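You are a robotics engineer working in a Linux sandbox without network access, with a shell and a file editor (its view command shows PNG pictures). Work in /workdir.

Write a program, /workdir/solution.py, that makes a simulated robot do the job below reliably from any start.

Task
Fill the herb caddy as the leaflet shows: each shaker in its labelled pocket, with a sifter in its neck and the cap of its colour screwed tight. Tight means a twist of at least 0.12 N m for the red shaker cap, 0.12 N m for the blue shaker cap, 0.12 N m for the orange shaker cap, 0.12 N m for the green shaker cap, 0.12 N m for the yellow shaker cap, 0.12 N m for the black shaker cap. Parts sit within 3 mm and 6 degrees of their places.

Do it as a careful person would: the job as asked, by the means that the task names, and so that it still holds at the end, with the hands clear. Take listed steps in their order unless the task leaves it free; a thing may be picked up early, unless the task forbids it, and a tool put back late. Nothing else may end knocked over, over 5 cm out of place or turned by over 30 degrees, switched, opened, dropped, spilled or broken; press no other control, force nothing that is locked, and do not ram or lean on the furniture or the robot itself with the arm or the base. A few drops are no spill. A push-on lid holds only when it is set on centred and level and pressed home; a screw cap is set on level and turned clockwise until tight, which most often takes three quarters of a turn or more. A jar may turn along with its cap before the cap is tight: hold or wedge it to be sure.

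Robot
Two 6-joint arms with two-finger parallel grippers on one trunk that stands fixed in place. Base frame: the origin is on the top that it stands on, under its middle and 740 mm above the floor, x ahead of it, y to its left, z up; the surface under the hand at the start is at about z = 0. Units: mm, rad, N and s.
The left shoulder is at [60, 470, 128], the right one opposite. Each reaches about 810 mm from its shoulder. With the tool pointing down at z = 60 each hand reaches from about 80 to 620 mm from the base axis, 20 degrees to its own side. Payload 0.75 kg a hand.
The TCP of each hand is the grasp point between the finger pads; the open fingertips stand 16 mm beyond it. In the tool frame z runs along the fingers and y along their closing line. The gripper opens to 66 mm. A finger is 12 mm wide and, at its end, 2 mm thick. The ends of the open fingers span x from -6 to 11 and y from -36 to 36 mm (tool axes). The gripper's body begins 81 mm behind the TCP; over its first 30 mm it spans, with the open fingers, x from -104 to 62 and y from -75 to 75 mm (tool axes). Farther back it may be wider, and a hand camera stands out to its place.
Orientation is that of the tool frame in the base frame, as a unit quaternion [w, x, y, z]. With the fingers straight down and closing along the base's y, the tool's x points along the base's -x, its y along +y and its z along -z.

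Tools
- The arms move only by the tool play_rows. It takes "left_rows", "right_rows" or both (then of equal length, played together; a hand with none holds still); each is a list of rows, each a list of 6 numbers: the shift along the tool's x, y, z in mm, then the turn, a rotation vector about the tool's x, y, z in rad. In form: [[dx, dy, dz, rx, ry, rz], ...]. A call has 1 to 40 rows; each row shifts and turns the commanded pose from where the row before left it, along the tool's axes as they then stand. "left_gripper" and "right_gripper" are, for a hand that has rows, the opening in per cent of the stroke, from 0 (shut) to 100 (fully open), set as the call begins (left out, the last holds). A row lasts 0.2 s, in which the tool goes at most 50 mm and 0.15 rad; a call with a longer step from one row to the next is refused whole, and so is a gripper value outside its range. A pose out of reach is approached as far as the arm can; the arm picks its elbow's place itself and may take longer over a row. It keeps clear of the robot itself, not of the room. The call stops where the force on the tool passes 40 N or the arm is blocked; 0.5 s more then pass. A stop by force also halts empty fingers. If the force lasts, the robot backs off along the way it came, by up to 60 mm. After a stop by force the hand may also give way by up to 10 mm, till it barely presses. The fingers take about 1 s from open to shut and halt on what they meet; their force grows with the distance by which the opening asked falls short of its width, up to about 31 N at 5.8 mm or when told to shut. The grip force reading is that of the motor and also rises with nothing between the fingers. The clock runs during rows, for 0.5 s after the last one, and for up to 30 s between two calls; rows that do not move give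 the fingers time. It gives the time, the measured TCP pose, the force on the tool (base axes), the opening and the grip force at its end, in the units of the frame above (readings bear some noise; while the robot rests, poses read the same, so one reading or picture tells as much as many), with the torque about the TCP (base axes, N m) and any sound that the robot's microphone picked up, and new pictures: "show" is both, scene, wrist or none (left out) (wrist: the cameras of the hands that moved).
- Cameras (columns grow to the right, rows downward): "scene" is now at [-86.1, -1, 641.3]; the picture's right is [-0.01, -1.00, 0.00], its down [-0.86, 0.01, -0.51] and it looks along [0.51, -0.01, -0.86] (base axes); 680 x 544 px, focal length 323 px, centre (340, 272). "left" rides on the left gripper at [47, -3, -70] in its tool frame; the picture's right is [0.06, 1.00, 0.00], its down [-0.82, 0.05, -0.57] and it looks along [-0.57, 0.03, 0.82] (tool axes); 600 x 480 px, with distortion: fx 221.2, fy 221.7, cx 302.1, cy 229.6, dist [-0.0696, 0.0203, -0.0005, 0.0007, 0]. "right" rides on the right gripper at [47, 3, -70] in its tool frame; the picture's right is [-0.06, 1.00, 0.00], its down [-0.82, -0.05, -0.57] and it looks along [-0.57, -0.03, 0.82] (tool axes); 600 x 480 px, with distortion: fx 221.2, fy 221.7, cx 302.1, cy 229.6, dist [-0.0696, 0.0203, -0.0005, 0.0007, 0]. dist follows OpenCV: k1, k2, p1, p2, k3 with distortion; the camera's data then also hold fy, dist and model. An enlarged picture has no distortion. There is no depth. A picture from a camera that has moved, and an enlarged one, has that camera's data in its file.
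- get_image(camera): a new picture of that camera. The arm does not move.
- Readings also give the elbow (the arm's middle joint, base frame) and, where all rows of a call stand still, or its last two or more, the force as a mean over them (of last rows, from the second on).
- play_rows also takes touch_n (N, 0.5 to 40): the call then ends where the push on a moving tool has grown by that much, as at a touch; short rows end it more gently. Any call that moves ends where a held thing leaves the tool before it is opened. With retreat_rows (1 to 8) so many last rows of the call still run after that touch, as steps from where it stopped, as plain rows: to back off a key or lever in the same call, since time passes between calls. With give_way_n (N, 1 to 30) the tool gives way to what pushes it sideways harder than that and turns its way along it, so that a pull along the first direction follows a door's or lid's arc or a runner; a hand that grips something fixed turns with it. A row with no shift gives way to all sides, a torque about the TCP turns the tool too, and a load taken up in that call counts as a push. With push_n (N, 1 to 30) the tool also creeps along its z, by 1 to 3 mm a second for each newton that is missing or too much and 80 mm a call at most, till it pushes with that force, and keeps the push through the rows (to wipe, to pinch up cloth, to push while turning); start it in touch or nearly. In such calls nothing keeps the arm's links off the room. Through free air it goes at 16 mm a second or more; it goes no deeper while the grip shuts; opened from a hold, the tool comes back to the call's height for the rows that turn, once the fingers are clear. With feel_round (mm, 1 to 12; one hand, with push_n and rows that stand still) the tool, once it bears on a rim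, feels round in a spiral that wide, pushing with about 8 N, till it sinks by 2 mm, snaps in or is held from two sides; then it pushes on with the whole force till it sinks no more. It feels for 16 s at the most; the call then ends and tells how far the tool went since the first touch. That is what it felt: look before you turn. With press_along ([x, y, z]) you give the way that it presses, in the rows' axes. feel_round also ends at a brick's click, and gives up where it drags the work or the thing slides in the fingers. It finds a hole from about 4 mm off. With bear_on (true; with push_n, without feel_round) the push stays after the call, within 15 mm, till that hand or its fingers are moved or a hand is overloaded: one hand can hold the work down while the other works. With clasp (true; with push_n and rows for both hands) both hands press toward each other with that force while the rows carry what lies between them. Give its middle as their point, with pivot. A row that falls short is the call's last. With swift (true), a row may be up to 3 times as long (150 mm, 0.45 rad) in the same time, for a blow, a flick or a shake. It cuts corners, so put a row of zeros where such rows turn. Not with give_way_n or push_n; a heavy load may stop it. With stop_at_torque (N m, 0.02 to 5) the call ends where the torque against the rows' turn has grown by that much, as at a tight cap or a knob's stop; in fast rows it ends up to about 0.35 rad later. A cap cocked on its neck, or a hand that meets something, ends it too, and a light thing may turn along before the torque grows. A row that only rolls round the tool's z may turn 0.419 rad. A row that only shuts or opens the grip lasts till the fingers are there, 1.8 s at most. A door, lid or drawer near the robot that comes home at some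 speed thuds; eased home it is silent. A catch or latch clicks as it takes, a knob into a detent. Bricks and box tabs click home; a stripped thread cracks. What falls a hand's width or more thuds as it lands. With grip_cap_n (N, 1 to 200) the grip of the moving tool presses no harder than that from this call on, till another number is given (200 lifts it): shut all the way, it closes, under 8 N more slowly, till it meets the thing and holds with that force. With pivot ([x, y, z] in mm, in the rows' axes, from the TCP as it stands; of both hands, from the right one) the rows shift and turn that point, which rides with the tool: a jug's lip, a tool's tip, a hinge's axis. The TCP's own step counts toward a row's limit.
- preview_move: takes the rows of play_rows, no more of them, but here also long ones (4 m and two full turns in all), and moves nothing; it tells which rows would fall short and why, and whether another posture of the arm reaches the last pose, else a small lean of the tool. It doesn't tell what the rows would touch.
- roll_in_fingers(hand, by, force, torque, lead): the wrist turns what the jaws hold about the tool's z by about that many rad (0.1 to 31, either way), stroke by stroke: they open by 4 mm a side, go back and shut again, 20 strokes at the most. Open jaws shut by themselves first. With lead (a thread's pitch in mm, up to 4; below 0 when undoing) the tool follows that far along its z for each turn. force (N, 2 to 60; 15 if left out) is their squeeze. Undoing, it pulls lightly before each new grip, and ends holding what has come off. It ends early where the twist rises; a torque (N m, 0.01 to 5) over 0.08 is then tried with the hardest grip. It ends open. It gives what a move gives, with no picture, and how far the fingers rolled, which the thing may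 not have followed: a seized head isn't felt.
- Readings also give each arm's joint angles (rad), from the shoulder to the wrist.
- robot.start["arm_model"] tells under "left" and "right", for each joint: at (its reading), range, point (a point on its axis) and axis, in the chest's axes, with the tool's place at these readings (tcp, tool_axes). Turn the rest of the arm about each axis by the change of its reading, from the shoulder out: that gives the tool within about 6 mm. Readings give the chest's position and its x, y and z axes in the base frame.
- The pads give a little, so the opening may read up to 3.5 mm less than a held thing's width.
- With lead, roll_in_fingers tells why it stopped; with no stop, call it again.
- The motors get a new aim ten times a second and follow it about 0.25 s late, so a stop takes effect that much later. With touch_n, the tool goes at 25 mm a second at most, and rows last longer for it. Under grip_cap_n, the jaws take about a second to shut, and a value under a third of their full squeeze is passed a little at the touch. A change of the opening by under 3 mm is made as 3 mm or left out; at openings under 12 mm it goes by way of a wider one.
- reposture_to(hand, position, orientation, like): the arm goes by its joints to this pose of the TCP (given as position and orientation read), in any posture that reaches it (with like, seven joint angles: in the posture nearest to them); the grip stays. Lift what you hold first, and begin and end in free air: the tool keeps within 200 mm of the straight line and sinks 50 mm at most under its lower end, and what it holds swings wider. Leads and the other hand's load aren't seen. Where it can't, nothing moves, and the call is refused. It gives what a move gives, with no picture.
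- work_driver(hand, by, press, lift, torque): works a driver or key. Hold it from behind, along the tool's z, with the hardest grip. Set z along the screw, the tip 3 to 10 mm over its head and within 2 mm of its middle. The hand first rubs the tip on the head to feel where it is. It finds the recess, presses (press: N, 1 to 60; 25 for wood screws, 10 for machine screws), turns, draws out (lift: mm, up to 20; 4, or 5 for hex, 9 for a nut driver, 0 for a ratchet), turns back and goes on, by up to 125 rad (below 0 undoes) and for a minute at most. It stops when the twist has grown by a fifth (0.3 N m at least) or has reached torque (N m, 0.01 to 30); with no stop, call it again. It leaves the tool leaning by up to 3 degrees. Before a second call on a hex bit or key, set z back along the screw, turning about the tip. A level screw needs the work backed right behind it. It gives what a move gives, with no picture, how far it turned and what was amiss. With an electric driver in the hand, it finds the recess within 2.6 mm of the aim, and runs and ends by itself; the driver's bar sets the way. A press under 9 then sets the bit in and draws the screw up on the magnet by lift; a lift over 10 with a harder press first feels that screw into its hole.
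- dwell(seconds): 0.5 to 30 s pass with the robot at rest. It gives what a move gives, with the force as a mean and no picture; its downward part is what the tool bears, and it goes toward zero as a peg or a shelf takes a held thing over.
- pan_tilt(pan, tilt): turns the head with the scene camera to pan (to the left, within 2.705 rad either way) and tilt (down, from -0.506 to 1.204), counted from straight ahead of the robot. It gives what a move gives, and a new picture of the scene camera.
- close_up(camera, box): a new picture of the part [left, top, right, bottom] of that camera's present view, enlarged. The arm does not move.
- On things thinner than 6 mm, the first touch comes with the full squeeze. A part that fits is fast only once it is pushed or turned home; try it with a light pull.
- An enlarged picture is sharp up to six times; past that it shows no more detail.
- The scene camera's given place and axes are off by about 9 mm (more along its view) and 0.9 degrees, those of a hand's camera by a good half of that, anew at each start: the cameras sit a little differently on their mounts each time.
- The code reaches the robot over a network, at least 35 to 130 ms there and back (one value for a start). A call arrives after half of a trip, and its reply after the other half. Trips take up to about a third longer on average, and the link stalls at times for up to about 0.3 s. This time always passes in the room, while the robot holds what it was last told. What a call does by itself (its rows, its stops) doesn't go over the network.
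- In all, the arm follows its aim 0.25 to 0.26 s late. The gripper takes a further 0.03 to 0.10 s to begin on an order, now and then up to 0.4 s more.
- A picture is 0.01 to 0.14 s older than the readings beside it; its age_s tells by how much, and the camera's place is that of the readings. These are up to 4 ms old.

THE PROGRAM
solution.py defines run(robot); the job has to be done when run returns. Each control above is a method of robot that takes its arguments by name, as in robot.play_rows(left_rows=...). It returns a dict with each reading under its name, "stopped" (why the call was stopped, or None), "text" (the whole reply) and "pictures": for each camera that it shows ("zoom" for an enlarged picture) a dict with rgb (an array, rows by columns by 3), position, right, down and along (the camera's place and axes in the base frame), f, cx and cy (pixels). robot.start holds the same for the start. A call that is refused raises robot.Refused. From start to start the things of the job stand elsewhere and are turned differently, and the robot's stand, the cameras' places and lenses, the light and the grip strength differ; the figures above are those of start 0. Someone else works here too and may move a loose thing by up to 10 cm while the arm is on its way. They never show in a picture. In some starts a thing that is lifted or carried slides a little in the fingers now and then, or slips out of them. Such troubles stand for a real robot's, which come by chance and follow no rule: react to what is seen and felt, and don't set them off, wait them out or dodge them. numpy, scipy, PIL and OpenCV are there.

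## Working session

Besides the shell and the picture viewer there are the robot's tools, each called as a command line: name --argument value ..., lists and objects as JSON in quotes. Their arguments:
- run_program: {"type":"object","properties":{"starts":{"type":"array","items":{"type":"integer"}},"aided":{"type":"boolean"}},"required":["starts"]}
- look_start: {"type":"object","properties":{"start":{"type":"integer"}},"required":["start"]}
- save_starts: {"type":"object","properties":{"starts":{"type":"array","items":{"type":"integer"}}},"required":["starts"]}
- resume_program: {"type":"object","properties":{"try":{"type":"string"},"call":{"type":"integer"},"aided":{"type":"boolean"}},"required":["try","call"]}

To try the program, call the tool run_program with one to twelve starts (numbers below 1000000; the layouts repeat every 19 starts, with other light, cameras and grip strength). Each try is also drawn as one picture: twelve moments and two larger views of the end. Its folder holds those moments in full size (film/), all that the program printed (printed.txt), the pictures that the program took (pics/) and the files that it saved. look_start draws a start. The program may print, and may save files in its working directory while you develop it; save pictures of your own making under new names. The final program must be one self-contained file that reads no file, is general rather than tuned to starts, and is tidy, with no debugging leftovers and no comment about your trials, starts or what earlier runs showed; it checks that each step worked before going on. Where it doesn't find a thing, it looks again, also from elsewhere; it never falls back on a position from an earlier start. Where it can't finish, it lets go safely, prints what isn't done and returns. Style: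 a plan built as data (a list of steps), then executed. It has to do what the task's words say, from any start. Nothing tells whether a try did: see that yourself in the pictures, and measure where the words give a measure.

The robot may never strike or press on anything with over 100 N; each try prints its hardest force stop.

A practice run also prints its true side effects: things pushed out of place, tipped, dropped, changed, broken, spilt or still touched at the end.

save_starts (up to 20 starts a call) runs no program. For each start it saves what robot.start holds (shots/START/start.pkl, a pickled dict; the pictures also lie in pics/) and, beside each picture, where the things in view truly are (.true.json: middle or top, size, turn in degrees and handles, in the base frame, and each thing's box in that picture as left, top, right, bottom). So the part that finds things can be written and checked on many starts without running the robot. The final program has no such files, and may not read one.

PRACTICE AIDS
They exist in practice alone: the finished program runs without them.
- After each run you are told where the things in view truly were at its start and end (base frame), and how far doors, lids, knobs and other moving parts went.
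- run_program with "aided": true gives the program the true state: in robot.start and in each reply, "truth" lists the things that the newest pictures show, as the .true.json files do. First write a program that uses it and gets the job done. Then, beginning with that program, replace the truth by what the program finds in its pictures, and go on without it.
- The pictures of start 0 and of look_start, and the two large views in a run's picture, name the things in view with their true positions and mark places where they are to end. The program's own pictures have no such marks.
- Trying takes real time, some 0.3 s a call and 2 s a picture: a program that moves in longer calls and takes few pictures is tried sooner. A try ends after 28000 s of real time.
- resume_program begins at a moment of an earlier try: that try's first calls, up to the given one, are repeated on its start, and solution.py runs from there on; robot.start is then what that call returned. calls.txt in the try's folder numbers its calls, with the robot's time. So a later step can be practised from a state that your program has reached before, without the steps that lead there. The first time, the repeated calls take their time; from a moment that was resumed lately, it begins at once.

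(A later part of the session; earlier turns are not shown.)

```bash
cd /workdir && sed -n 290,328p src/p2_vision.py; cat dev/head.py; cat dev/e18.py; cat dev/full.py; cat dev/build.sh; cat dev/sub.py; cat dev/sum.sh
```

```text
    normal *= np.sign(np.sum(normal * (view.pixels(points + 0.1 * edge.out @ T[:3, :3].T) - here), 1))[:, None]
    scale = view.focal[0] / max(np.mean(carried(inverse(view.camera), points)[:, 2]), 20.0)
    span = max(reach * scale, 1.5)
    step = max(0.5, span / 24)
    side = int(np.ceil(max(edge.margin, 0.45 * scale) / step))
    half = int(np.ceil(span / step))
    offsets = step * np.arange(-half - side - 2, half + side + 3)
    across = here[:, None] + offsets[None, :, None] * normal[:, None]
    colours, clear = view.sample(across), view.sample(across, view.clear) > 0.99
    change = np.linalg.norm(np.gradient(colours, axis=1), axis=2)
    at = np.arange(side + 2, len(offsets) - side - 2)
    merit = (meeting(edge.inner, edge.outer, colours[:, at - side], colours[:, at + side])
             * clear[:, at - side] * clear[:, at + side]
             * (change[:, at] >= change[:, at - 1]) * (change[:, at] >= change[:, at + 1]))
    jump = np.linalg.norm(colours[:, at + side] - colours[:, at - side], axis=2)
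    score = merit * np.minimum(jump, 50) * (1 - 0.5 * (offsets[at] / (span + step)) ** 2)
    best, rows = score.argmax(1), np.arange(len(points))
    peak = at[best][:, None] + np.arange(-2, 3)
    weight = change[rows[:, None], peak] ** 2 + 1e-6
    offset = np.sum(weight * offsets[peak], 1) / weight.sum(1)
    found = (merit[rows, best] > 0.25) & (jump[rows, best] > 10)
    middle = len(offsets) // 2
    visible = clear[:, middle - side] & clear[:, middle + side]
    return here + offset[:, None] * normal, normal, found, visible, np.full(len(points), scale)


def fit_outline(view, kind, colour, guess, doubt, reaches, frame=None):
    """Fits a thing's pose to its edges, looking for them ever nearer to where they are expected.

    doubt gives how far the pose may lie from the guess, as a nudge in a given frame or else in the thing's own.
    """
    own = np.eye(4) if frame is None else inverse(frame) @ guess
    scaled = np.block([[own[:3, :3], np.cross(own[:3, 3], own[:3, :3].T).T], [np.zeros((3, 3)), own[:3, :3]]])
    scaled /= np.asarray(doubt, float)[:, None]
    T, prior = guess, scaled.T @ scaled
    for reach in reaches:
        edges = KINDS[kind].outline(carried(inverse(T), view.camera[:3, 3]), colour)
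        traces = [(edge.points,) + trace(view, T, edge, reach) for edge in edges if len(edge.points)]
        points, target, normal, found, visible, scale = (np.concatenate(part) for part in zip(*traces))
# ---- dev only
import sys, pickle, time as _time
np.set_printoptions(precision=1, suppress=True, linewidth=200)
class Rec:
    def __init__(s, robot):
        s._r=robot; s.start=robot.start; s.Refused=robot.Refused; s.n=0; s.truth=robot.start.get('truth'); s.t=0; s.log=open('moves.txt','w',buffering=1); s.jl=open('joints.pkl','wb')
    def __getattr__(s,name):
        f=getattr(s._r,name)
        def g(**k):
            if s.n>1800: raise SystemExit('call cap')
            r=f(**k); s.n+=1
            if name in('get_image','close_up') and k['camera']!='scene' and s.n<40:
                print('keys',[a for a in r if 'joint' in a],file=s.log)
            if r.get('truth'):
                s.truth=r['truth']
            s.t=r.get('time',s.t)
            side=k.get('hand') or ('left' if 'left_rows' in k else 'right' if 'right_rows' in k else None)
            if side and name!='preview_move':
                rows=k.get(side+'_rows',[]); o={a:b for a,b in k.items() if not a.endswith('_rows') and a not in('hand','position','orientation','like')}
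                snd=[(a,b) for a,b in r.items() if 'sound' in a or 'heard' in a]
                print(s.n,s.t,name[:4],side,len(rows),o,r[side+'_position'],'q7',r[side+'_joint angles'][6],'F',r[side+'_wrist_force'],'Mz',r[side+'_moment'][2],'op',r[side+'_opening'],r[side+'_grasp_force'],r['stopped'] or '',snd or '',file=s.log)
                if 'feel_round' in k: print('    FEEL',s.n,[l for l in r['text'].split('\n') if 'touch' in l or 'felt' in l][:1])
                if r['stopped'] and 'stop_at_torque' not in k or snd: print('    !!',s.n,r['stopped'],snd)
            return r
        return g
def tr(robot,name): return [t for t in (robot.truth or []) if name in t['name']]
def deg(a): return np.round(np.degrees(a),2)
def ps(T): return '%s y%.1f t%.1f'%(T[:3,3],np.degrees(yaw_of(T)),np.degrees(tilt_of(T)))
def err(a,T): return np.round(way_between(T,a.tool)*[1,1,1,57.3,57.3,57.3],1)
def dump_state(b,name,step=None):
    robot=ROBOT
    d={k:v for k,v in b.__dict__.items() if k not in('robot','arms','loose','overview')}; d['mistaken']=[tuple(t) for t in d['mistaken']]; d['bumps']=[tuple(t) for t in d['bumps']]
    d=dict(own=d,step=step,call=robot.n+robot.base,start={k:v for k,v in robot.start0.items() if k!='truth'},loose=[tuple(t) for t in b.loose],overview=b.overview and {**b.overview.__dict__,'maps':{},'image':b.overview.image.astype('f2')},
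           arms=[dict(errors=a.chain.errors,aim=a.aim,lag=a.lag,lost=a.lost,held=a.held and tuple(a.held),gains=a.gains,joints=a.joints,opening=a.opening) for a in b.arms])
    pickle.dump(d,open(name+'.pkl','wb'))
def load_state(robot,path):
    d=pickle.load(open(path,'rb')); robot.start=robot.start0=d['start']; b=Job(robot); robot.base=d.get('call',0)
    b.__dict__.update(d.get('own') or {k:d[k] for k in('levelling','caddy','seated')}); b.loose=[Thing(*t) for t in d['loose']]; b.mistaken=[Thing(*t) for t in b.mistaken]; b.bumps=[Post(*t) for t in b.bumps]
    b.overview=View.__new__(View); b.overview.__dict__.update(d['overview']); b.overview.image=b.overview.image.astype('f4')
    for a,x in zip(b.arms,d['arms']):
        a.chain.errors=x.pop('errors'); h=x.pop('held'); a.__dict__.update(x); a.held=h and Thing(*h)
    return b,d.get('step')
def _save_fit(view,kind,colour,guess,within,doubt,f):
    pickle.dump(dict(kind=kind,colour=colour,guess=guess,within=within,doubt=doubt,fit=f and tuple(f),view={**view.__dict__,'maps':{},'image':view.image.clip(0,255).astype('u1'),'clear':view.clear.astype('u1')}),open('fit_%04d_%s.pkl'%(ROBOT.n,kind),'wb'))
def _wrap():
    global find_near,find_tipped,find_held
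    inner3=find_held
    def find_held(view,kind,colour,guess,tool,trust):
        f=inner3(view,kind,colour,guess,tool,trust)
        print('      see',kind,colour,'w8','NONE' if f is None else '%s s%.2f n%d'%(way_between(guess,f.pose)*[1,1,1,57.3,57.3,57.3],f.seen,f.count),'#%d'%ROBOT.n)
        if f is None or f.seen<.62 or np.linalg.norm(way_between(guess,f.pose)[:3])>3: _save_fit(view,kind,colour,guess,8,None,f)
        return f
    inner=find_near; inner2=find_tipped; last=[None]
    def find_tipped(view,kind,colour,guess,within,doubt):
        f=inner2(view,kind,colour,guess,within,doubt)
        if f is not last[0]: print('        tipped','%s s%.2f n%d'%(way_between(guess,f.pose)*[1,1,1,57.3,57.3,57.3],f.seen,f.count))
        return f
    def find_near(view,kind,colour,guess,within,doubt):
        f=last[0]=inner(view,kind,colour,guess,within,doubt)
        if kind!='caddy' or f is None:
            print('      see',kind,colour,'w%d'%within,'NONE' if f is None else '%s s%.2f n%d'%(way_between(guess,f.pose)*[1,1,1,57.3,57.3,57.3],f.seen,f.count),'#%d'%ROBOT.n)
            if f is None or f.seen<.62 or np.linalg.norm(way_between(guess,f.pose)[:3])>(3 if within<10 else 12): _save_fit(view,kind,colour,guess,within,doubt,f)
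        return f
    def trace_(cls,name,after=None):
        fn=getattr(cls,name)
        def w(self,*a,**k):
            n=ROBOT.n; old=copy.copy(self.__dict__); r=fn(self,*a,**k)
            print('   ',name,after(self,old,r,*a) if after else '','#%d-%d'%(n,ROBOT.n)); return r
        setattr(cls,name,w)
    trace_(Bench,'check_caddy',lambda s,o,r,a:way_between(o['caddy'],s.caddy)[[0,1,2,5]]*[1,1,1,57.3])
    trace_(Bench,'seek_caddy',lambda s,o,r,a:ps(s.caddy))
    trace_(Bench,'check_held',lambda s,o,r,a,*k:ps(a.held.pose)+' p%.0f'%np.degrees(pitch_of(a.held.pose)))
    trace_(Bench,'search',lambda s,o,r:s.missing())
    trace_(Bench,'survey',lambda s,o,r:(s.missing(),[(t.kind,t.colour,str(place_of(t)),round(np.degrees(slant_of(t.pose)))) for t in s.loose if slant_of(t.pose)>.04]))
    trace_(Bench,'examine',lambda s,o,r,a,t:(str(place_of(r[0])),'slant %.0f'%np.degrees(slant_of(r[0].pose))))
    trace_(Hands,'turning_place',lambda s,o,r,a:r)
    trace_(Hands,'touch_down',lambda s,o,r,a,t:(str(place_of(r)),'slant %.0f'%np.degrees(slant_of(r.pose)),'pitch %.0f'%np.degrees(pitch_of(a.held.pose)),str(err(a,t))))
    trace_(Hands,'pick',lambda s,o,r,a,t:(a.side,t.kind,t.colour,ps(t.pose),a.opening))
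    trace_(Hands,'set_down',lambda s,o,r,*a:ps(r.pose))
    trace_(Job,'best_slide',lambda s,o,r:(r,s.reach_to(np.array([s.pocket(c)[:3,3] for c in POCKETS])).max(),s.reach_to(np.array([s.pocket(c)[:3,3]+r for c in POCKETS])).max()))
    trace_(Job,'lower',lambda s,o,r,a,p,y:(r,str(way_between(p,a.tool@a.held.pose)[:5]*[1,1,1,57,57]),'r%.0f'%a.chain.radius(p[:3,3])))
    trace_(Arm,'dip',lambda s,o,r,d:('%.1f'%d,str((s.tool-s.chain.true_pose(o['joints']))[:3,3]),s.reply[s.side+'_wrist_force']))
    trace_(Job,'twist',lambda s,o,r,a,c:('TIGHT' if c in s.tight else 'loose','%.2f'%a.wrist))
    trace_(Job,'confirm',lambda s,o,r,a,k,c:ps(inverse(s.pocket(c))@r))
_wrap()
def _wrap2():
    inner=Arm.rows
    def rows(self,rows,opening=None,**o):
        before=self.joints.copy(); r=inner(self,rows,opening,**o); s=self.side
        pickle.dump(dict(n=ROBOT.n,side=s,aim=self.aim.copy(),before=before,joints=self.joints.copy(),lag=self.lag.copy(),lost=self.lost,held=self.held and self.held.kind,rows=len(rows),o=o,stopped=r['stopped'],
            F=r[s+'_wrist_force'],M=r[s+'_moment'],J=self.chain.forward(self.joints)[1],T=self.chain.forward(self.joints)[0],raw=np.array(r[s+'_joint angles'])[JOINTS],read=read_pose(r,s),Traw=self.chain.forward(np.array(r[s+'_joint angles'])[JOINTS])[0],elbow=r[s+'_elbow']),ROBOT.jl); ROBOT.jl.flush()
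        return r
    Arm.rows=rows
_wrap2()
def begin(robot):
    global ROBOT
    ROBOT=Rec(robot); ROBOT.start0=ROBOT.start; ROBOT.base=0; sys.stdout=open('out.txt','w',buffering=1); return ROBOT
def go(job,first=0,last=99):
    t0=_time.time()
    for i,step in list(enumerate(PLAN))[first:last]:
        print('STEP',i,step.words,'call',ROBOT.n+ROBOT.base,'t',ROBOT.t,'real %.0f'%(_time.time()-t0))
        if i: dump_state(job,'state_%02d'%i,i)
        if not carry_out(job,step):
            print('FAILED',step.words); carry_out(job,PLAN[-1]); return
        if i==0: print('  caddy',ps(job.caddy),'loose',len(job.loose))
    dump_state(job,'state_end',i+1); print('DONE call',ROBOT.n+ROBOT.base,'t',ROBOT.t,'real %.0f'%(_time.time()-t0))
# dev only: lets parts fall at random moments while they are carried
def run(robot):
    robot=begin(robot); job=Job(robot)
    rng=np.random.default_rng(int(robot.start['pictures']['scene']['rgb'].astype(int).sum())%100000)
    st=dict(left=None,count=0)
    inner=Arm.rows; pick=Hands.pick
    def pk(self,arm,thing):
        st['left']=None; pick(self,arm,thing)
        if st['count']<4 and rng.random()<.17: st['left']=int(rng.uniform(0,48))
    def rows(self,rows,opening=None,**o):
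        if self.held and st['left'] is not None and not o and opening is None:
            k=st['left']
            if k<len(rows):
                st['left']=None; st['count']+=1
                if k: inner(self,rows[:k])
                print('DROP',self.held.kind,self.held.colour,(self.tool@self.held.pose)[:3,3],'gap %.0f'%job.caddy_gap(self.tool[:3,3]),'#%d'%ROBOT.n)
                inner(self,rows[k:k+2],self.opening+7); r=inner(self,[STILL],0)
                r['stopped']='dev: the held thing left the tool'; return r
            st['left']-=len(rows)
        return inner(self,rows,opening,**o)
    Hands.pick=pk; Arm.rows=rows
    go(job)
def run(robot):
    robot=begin(robot); go(Job(robot))
#!/bin/bash
cd /workdir
python3 - "$@" <<'P'
import sys,glob
parts=[open(f).read().strip('\n') for f in sorted(glob.glob('src/p*.py'))]
if len(sys.argv)>1: parts+=[open('dev/head.py').read()]+[open(f).read() for f in sys.argv[1:]]
open('solution.py','w').write('\n\n\n'.join(parts)+'\n')
P
python3 -m py_compile solution.py && wc -l solution.py
def sub(p,*prs):
    p='/workdir/'+p; s=open(p).read()
    for a,b in zip(prs[::2],prs[1::2]):
        assert a in s,a
        s=s.replace(a,b)
    open(p,'w').write(s)
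def between(p,a,b,new):
    p='/workdir/'+p; s=open(p).read(); i=s.index(a); j=s.index(b,i) if b else len(s)
    open(p,'w').write(s[:i]+new+s[j:])
#!/bin/bash
# short account of each try of a run
for d in /workdir/runs/$1_*; do echo "== ${d##*/}"; grep -v '^    \|^STEP\|^  caddy' $d/out.txt | cut -c1-170 | uniq -c | sed 's/^ *1 //' ; grep '!!' $d/out.txt | cut -c1-${2:-130} | head -12; done
```

```bash
cd /workdir && grep -h '!!' runs/04*/out.txt runs/03*/out.txt | sed 's/^ *!! [0-9]* //' | sed 's/[0-9.]\+/N/g' | sort | uniq -c | sort -rn | head -20; grep -h 'left the\|lost\|slip' runs/04[01]*/moves.txt | head; ls runs | tail -30
```

```text
     23 stopped in row N (right hand): it sank and bears again, or is held from two sides; the commanded pose is now the measured one []
     13 None [('heard', 'thud')]
     11 stopped in row N (left hand): the force on the tool passed its limit at N N (the readings are from after the stop); the commanded pose is now the measured one []
      7 stopped in row N (left hand): it sank and bears again, or is held from two sides; the commanded pose is now the measured one []
      4 stopped in row N (right hand): the force on the tool passed its limit at N N (the readings are from after the stop); the commanded pose is now the measured one []
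      3 stopped in row N (left hand): the held thing left the tool; the commanded pose is now the measured one []
      1 stopped in row N (right hand): the held thing left the tool; the commanded pose is now the measured one []
      1 stopped in row N (right hand): the held thing left the tool; the commanded pose is now the measured one [('heard', 'thud')]
182 268.4 play left 40 {} [385.7, 217.7, 96.1] q7 -0.449 F [0.6, -0.8, 0.5] Mz 0.05 op 0.0 20.7 stopped in row 5 (left hand): the held thing left the tool; the commanded pose is now the measured one 
229 335.2 play right 40 {} [255.9, -145.0, 86.6] q7 0.061 F [0.2, 0.9, 0.5] Mz 0.01 op 0.0 19.9 stopped in row 18 (right hand): the held thing left the tool; the commanded pose is now the measured one 
040_start114
040_start115
040_start118
040_start119
040_start120
040_start121
041_start122
041_start123
041_start124
041_start125
041_start126
041_start127
041_start128
041_start129
041_start130
041_start131
041_start211
041_start212
042_start211
043_start211
044_start192
044_start211
045_start132
045_start133
045_start134
045_start137
045_start138
045_start139
045_start140
045_start141
```

```bash
cd /workdir && dev/sum.sh 045; cat dev/fb.py; cat dev/fx.py; cat dev/fv.py
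```

```text
== 045_start132
DROP shaker red [279.8  10.9  36.2] gap -38 #114
stand the red shaker in its pocket: the shaker has left the fingers
put a sifter in the orange shaker: the part has gone from under the hand
DROP sifter None [ 175.4 -218.7   26.3] gap 183 #471
put a sifter in the yellow shaker: the right arm was stopped: dev: the held thing left the tool
DROP cap yellow [352.4  93.1  84.8] gap -44 #872
DONE call 909 t 1456.7 real 1825
== 045_start133
DROP cap red [277.6  93.  107.2] gap -20 #489
screw the red cap tight: the left arm was stopped: dev: the held thing left the tool
DONE call 797 t 1247.3 real 1575
== 045_start134
DROP shaker red [ 301.6 -162.8   37.6] gap 78 #107
stand the red shaker in its pocket: the right arm was stopped: dev: the held thing left the tool
DROP shaker red [395.5  41.4  44.5] gap -36 #153
stand the red shaker in its pocket: the left arm was stopped: dev: the held thing left the tool
DROP shaker blue [321.1 244.7  37.1] gap 81 #230
stand the blue shaker in its pocket: the left arm was stopped: dev: the held thing left the tool
      2 stand the black shaker in its pocket: the shaker does not go in
DROP shaker black [ 13.4 178.9  24.5] gap 199 #531
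put a sifter in the yellow shaker: the left arm was stopped: stopped in row 29 (left hand): the held thing left the tool; the commanded pose is now the measured one
DONE call 1259 t 1983.2 real 2348
    !! 464 stopped in row 3 (left hand): it sank and bears again, or is held from two sides; the commanded pose is now the measure
    !! 479 stopped in row 3 (left hand): it sank and bears again, or is held from two sides; the commanded pose is now the measure
    !! 767 stopped in row 29 (left hand): the held thing left the tool; the commanded pose is now the measured one []
== 045_start137
DROP shaker blue [154.9  69.    0.8] gap 79 #178
DROP shaker black [282.6  12.9  32.2] gap -51 #226
stand the yellow shaker in its pocket: the part has gone from under the hand
DROP shaker yellow [361.7 261.3  36.1] gap 133 #330
stand the yellow shaker in its pocket: the left arm was stopped: dev: the held thing left the tool
stand the yellow shaker in its pocket: the shaker is not where it was
DROP sifter None [  79.2 -267.5   14.1] gap 217 #519
put a sifter in the blue shaker: the right arm was stopped: dev: the held thing left the tool
DONE call 1052 t 1666.7 real 2068
    !! 266 stopped in row 3 (right hand): it sank and bears again, or is held from two sides; the commanded pose is now the measur
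== 045_start138
calibrate the right arm: the right hand does not see the caddy where it was
stand the red shaker in its pocket: the shaker is not where it was
DROP shaker red [333.   49.4  28.8] gap -37 #184
stand the red shaker in its pocket: the shaker has left the fingers
DROP sifter None [ 256.2 -249.2   26.9] gap 129 #430
put a sifter in the blue shaker: the right arm was stopped: dev: the held thing left the tool
DROP cap orange [155.7 -32.7  47.7] gap 62 #528
screw the orange cap tight: the left arm was stopped: dev: the held thing left the tool
DROP cap blue [232.1 -65.3  97.3] gap 9 #750
screw the blue cap tight: the right arm was stopped: dev: the held thing left the tool
screw the blue cap tight: the cap does not go in
DONE call 1074 t 1798.7 real 2260
== 045_start139
stand the blue shaker in its pocket: the left arm was stopped: stopped in row 31 (left hand): the held thing left the tool; the commanded pose is now the measured one
stand the blue shaker in its pocket: the shaker does not sit well in the fingers
DROP shaker black [234.2 148.9  45. ] gap 37 #271
stand the black shaker in its pocket: the left arm was stopped: dev: the held thing left the tool
stand the black shaker in its pocket: the part has gone from under the hand
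stand the black shaker in its pocket: the shaker is not where it was
stand the black shaker in its pocket: the part has gone from under the hand
stand the black shaker in its pocket: the shaker is not where it was
DROP sifter None [386.3  57.   90.2] gap -43 #687
put a sifter in the yellow shaker: the sifter has left the fingers
put a sifter in the yellow shaker: the sifter is not where it was
put a sifter in the yellow shaker: the part has gone from under the hand
put a sifter in the yellow shaker: the fingers did not close on the sifter
put a sifter in the yellow shaker: the sifter is not where it was
put a sifter in the yellow shaker: the left arm was stopped: stopped in row 20 (left hand): the force on the tool passed its limit at 58 N (the readings are from after th
put a sifter in the yellow shaker: the sifter is not where it was
FAILED put a sifter in the yellow shaker
    !! 173 stopped in row 31 (left hand): the held thing left the tool; the commanded pose is now the measured one []
    !! 472 stopped in row 5 (left hand): the force on the tool passed its limit at 45 N (the readings are from after the stop); th
    !! 794 stopped in row 20 (left hand): the force on the tool passed its limit at 58 N (the readings are from after the stop); t
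== 045_start140
stand the orange shaker in its pocket: the shaker does not go in
DROP shaker green [145.6 -60.6  70.8] gap 32 #249
stand the green shaker in its pocket: the left arm was stopped: dev: the held thing left the tool
DROP shaker green [363.4 -34.8  52.9] gap -37 #274
stand the green shaker in its pocket: the right arm was stopped: dev: the held thing left the tool
stand the green shaker in its pocket: the shaker does not sit well in the fingers
stand the green shaker in its pocket: the shaker is not where it was
DROP cap orange [268.9 115.4 100.8] gap 3 #672
screw the orange cap tight: the left arm was stopped: dev: the held thing left the tool
DROP cap blue [228.9  69.1 114.6] gap -44 #903
screw the blue cap tight: the cap has left the fingers
screw the blue cap tight: the cap does not sit well in the fingers
screw the blue cap tight: the left arm was stopped: stopped in row 7 (left hand): the force on the tool passed its limit at 47 N (the readings are from after the stop); t
screw the blue cap tight: the left arm was stopped: stopped in row 7 (left hand): the force on the tool passed its limit at 65 N (the readings are from after the stop); t
screw the blue cap tight: the left arm was stopped: stopped in row 7 (left hand): the force on the tool passed its limit at 40 N (the readings are from after the stop); t
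screw the blue cap tight: the left arm was stopped: stopped in row 7 (left hand): the force on the tool passed its limit at 47 N (the readings are from after the stop); t
screw the blue cap tight: the left arm was stopped: stopped in row 8 (left hand): the force on the tool passed its limit at 48 N (the readings are from after the stop); t
FAILED screw the blue cap tight
clear the hands: the left arm was stopped: stopped in row 3 (left hand): the force on the tool passed its limit at 52 N (the readings are from after the stop); the comman
clear the hands: the left arm was stopped: stopped in row 8 (left hand): the force on the tool passed its limit at 47 N (the readings are from after the stop); the comman
clear the hands: the left arm was stopped: stopped in row 8 (left hand): the force on the tool passed its limit at 48 N (the readings are from after the stop); the comman
    !! 1022 stopped in row 7 (left hand): the force on the tool passed its limit at 47 N (the readings are from after the stop); t
    !! 1034 stopped in row 7 (left hand): the force on the tool passed its limit at 65 N (the readings are from after the stop); t
    !! 1046 stopped in row 7 (left hand): the force on the tool passed its limit at 40 N (the readings are from after the stop); t
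    !! 1058 stopped in row 7 (left hand): the force on the tool passed its limit at 47 N (the readings are from after the stop); t
    !! 1070 stopped in row 8 (left hand): the force on the tool passed its limit at 48 N (the readings are from after the stop); t
    !! 1072 stopped in row 3 (left hand): the force on the tool passed its limit at 52 N (the readings are from after the stop); t
    !! 1085 stopped in row 8 (left hand): the force on the tool passed its limit at 47 N (the readings are from after the stop); t
    !! 1098 stopped in row 8 (left hand): the force on the tool passed its limit at 48 N (the readings are from after the stop); t
== 045_start141
stand the orange shaker in its pocket: the shaker is not where it was
stand the black shaker in its pocket: the shaker does not sit well in the fingers
stand the black shaker in its pocket: the shaker does not go in
DROP sifter None [310.6 153.2  97.2] gap -12 #463
put a sifter in the blue shaker: the left arm was stopped: dev: the held thing left the tool
DROP sifter None [327.5 159.1  97.1] gap -4 #489
put a sifter in the blue shaker: the left arm was stopped: dev: the held thing left the tool
put a sifter in the yellow shaker: the part has gone from under the hand
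put a sifter in the yellow shaker: the fingers did not close on the sifter
      2 put a sifter in the yellow shaker: the sifter is not where it was
put a sifter in the yellow shaker: the part has gone from under the hand
      2 put a sifter in the yellow shaker: the sifter is not where it was
FAILED put a sifter in the yellow shaker
from fv import *
names=sys.argv[1:]; ims=[];lab=[]; out={}
for n in names:
    r,s,c=n.split(':'); d=fit(glob.glob('runs/%s_start%s/fit_%04d_*.pkl'%(r,s,int(c)))[0]); v=d['view']; p=middle_of('shaker',d['guess'])
    roughs=[resting('shaker',turn(y*UP)@turn([0,np.pi/2,0]),p,1) for y in np.radians(np.arange(0,360,7.5))]
    F=[fit_outline(v,'shaker',d['colour'],T,(8,8,2,.05,.05,.05),(3,2.5,2,1.5,1.2,.8)) for T in likeliest(v,'shaker',d['colour'],roughs,level_shifts(50,2),10)]
    f=max(F,key=backing); print(n,[('%.2f'%x.seen,x.count) for x in F],middle_of('shaker',f.pose),np.degrees(slant_of(f.pose)),p)
    ims.append(overlay(v,[('shaker',d['colour'],f.pose)],crop=1.3)); lab.append(n+' %.2f n%d'%f[1:3])
mont(ims,cols=3,w=660,labels=lab)
# all close looks at fallen (or absent) things
from fv import *
import re
from multiprocessing import Pool
fs=[]
for d in sorted(glob.glob('runs/03[3-9]_*')+glob.glob('runs/04*_*')):
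    if not os.path.exists(d+'/out.txt'): continue
    for l in open(d+'/out.txt'):
        m=re.match(r'      see %s (\w+) w20 (NONE|.*s0\.[0-7]\d n\d+) #(\d+)'%sys.argv[1],l)
        if m and os.path.exists(f:=d+'/fit_%04d_%s.pkl'%(int(m[3]),sys.argv[1])): fs.append(f)
def one(f):
    d=fit(f); p=middle_of(d['kind'],d['guess']); F=find_fallen(d['view'],d['kind'],d['colour'],p[:2]-30,p[:2]+30,FALLEN,d['guess'][2,3]); return F and tuple(F[0])
with Pool(2) as p: R=p.map(one,fs)
pickle.dump(list(zip(fs,R)),open('/tmp/fx_%s.pkl'%sys.argv[1],'wb'))
ims=[];lab=[]
for f,r in sorted(zip(fs,R),key=lambda x:x[1][1] if x[1] else 0):
    d=fit(f); n=f[5:8]+':'+f.split('start')[1].split('/')[0]+':'+f.split('fit_')[1][:4]
    print(n,r and ('%.2f n%d slant %.0f'%(r[1],r[2],np.degrees(slant_of(r[0]))),middle_of(d['kind'],r[0])))
    ims.append(overlay(d['view'],[(d['kind'],d['colour'],r[0])] if r else [])); lab.append(n+(' %.2f n%d'%r[1:3] if r else ''))
mont(ims[:36],cols=6,w=330,labels=lab[:36])
from ol import *
def fit(f):
    d=pickle.load(open(f,'rb')); v=View.__new__(View); v.__dict__.update(d['view']); v.image=v.image.astype('f4'); v.clear=v.clear.astype('f4'); d['view']=v; return d
if __name__=='__main__':
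    ims=[];lab=[]
    for f in sys.argv[1:]:
        d=fit(f if '/' in f else glob.glob('runs/%s_start%s/fit_%04d_*.pkl'%(*f.split(':')[:2],int(f.split(':')[2])))[0]); T=d['fit'][0] if d['fit'] else d['guess']
        ims.append(overlay(d['view'],[(d['kind'],d['colour'],T)])); lab.append(f+(' none' if not d['fit'] else ' %.2f'%d['fit'][1]))
    mont(ims,cols=3 if len(ims)>4 else 2,w=600,labels=lab)
```

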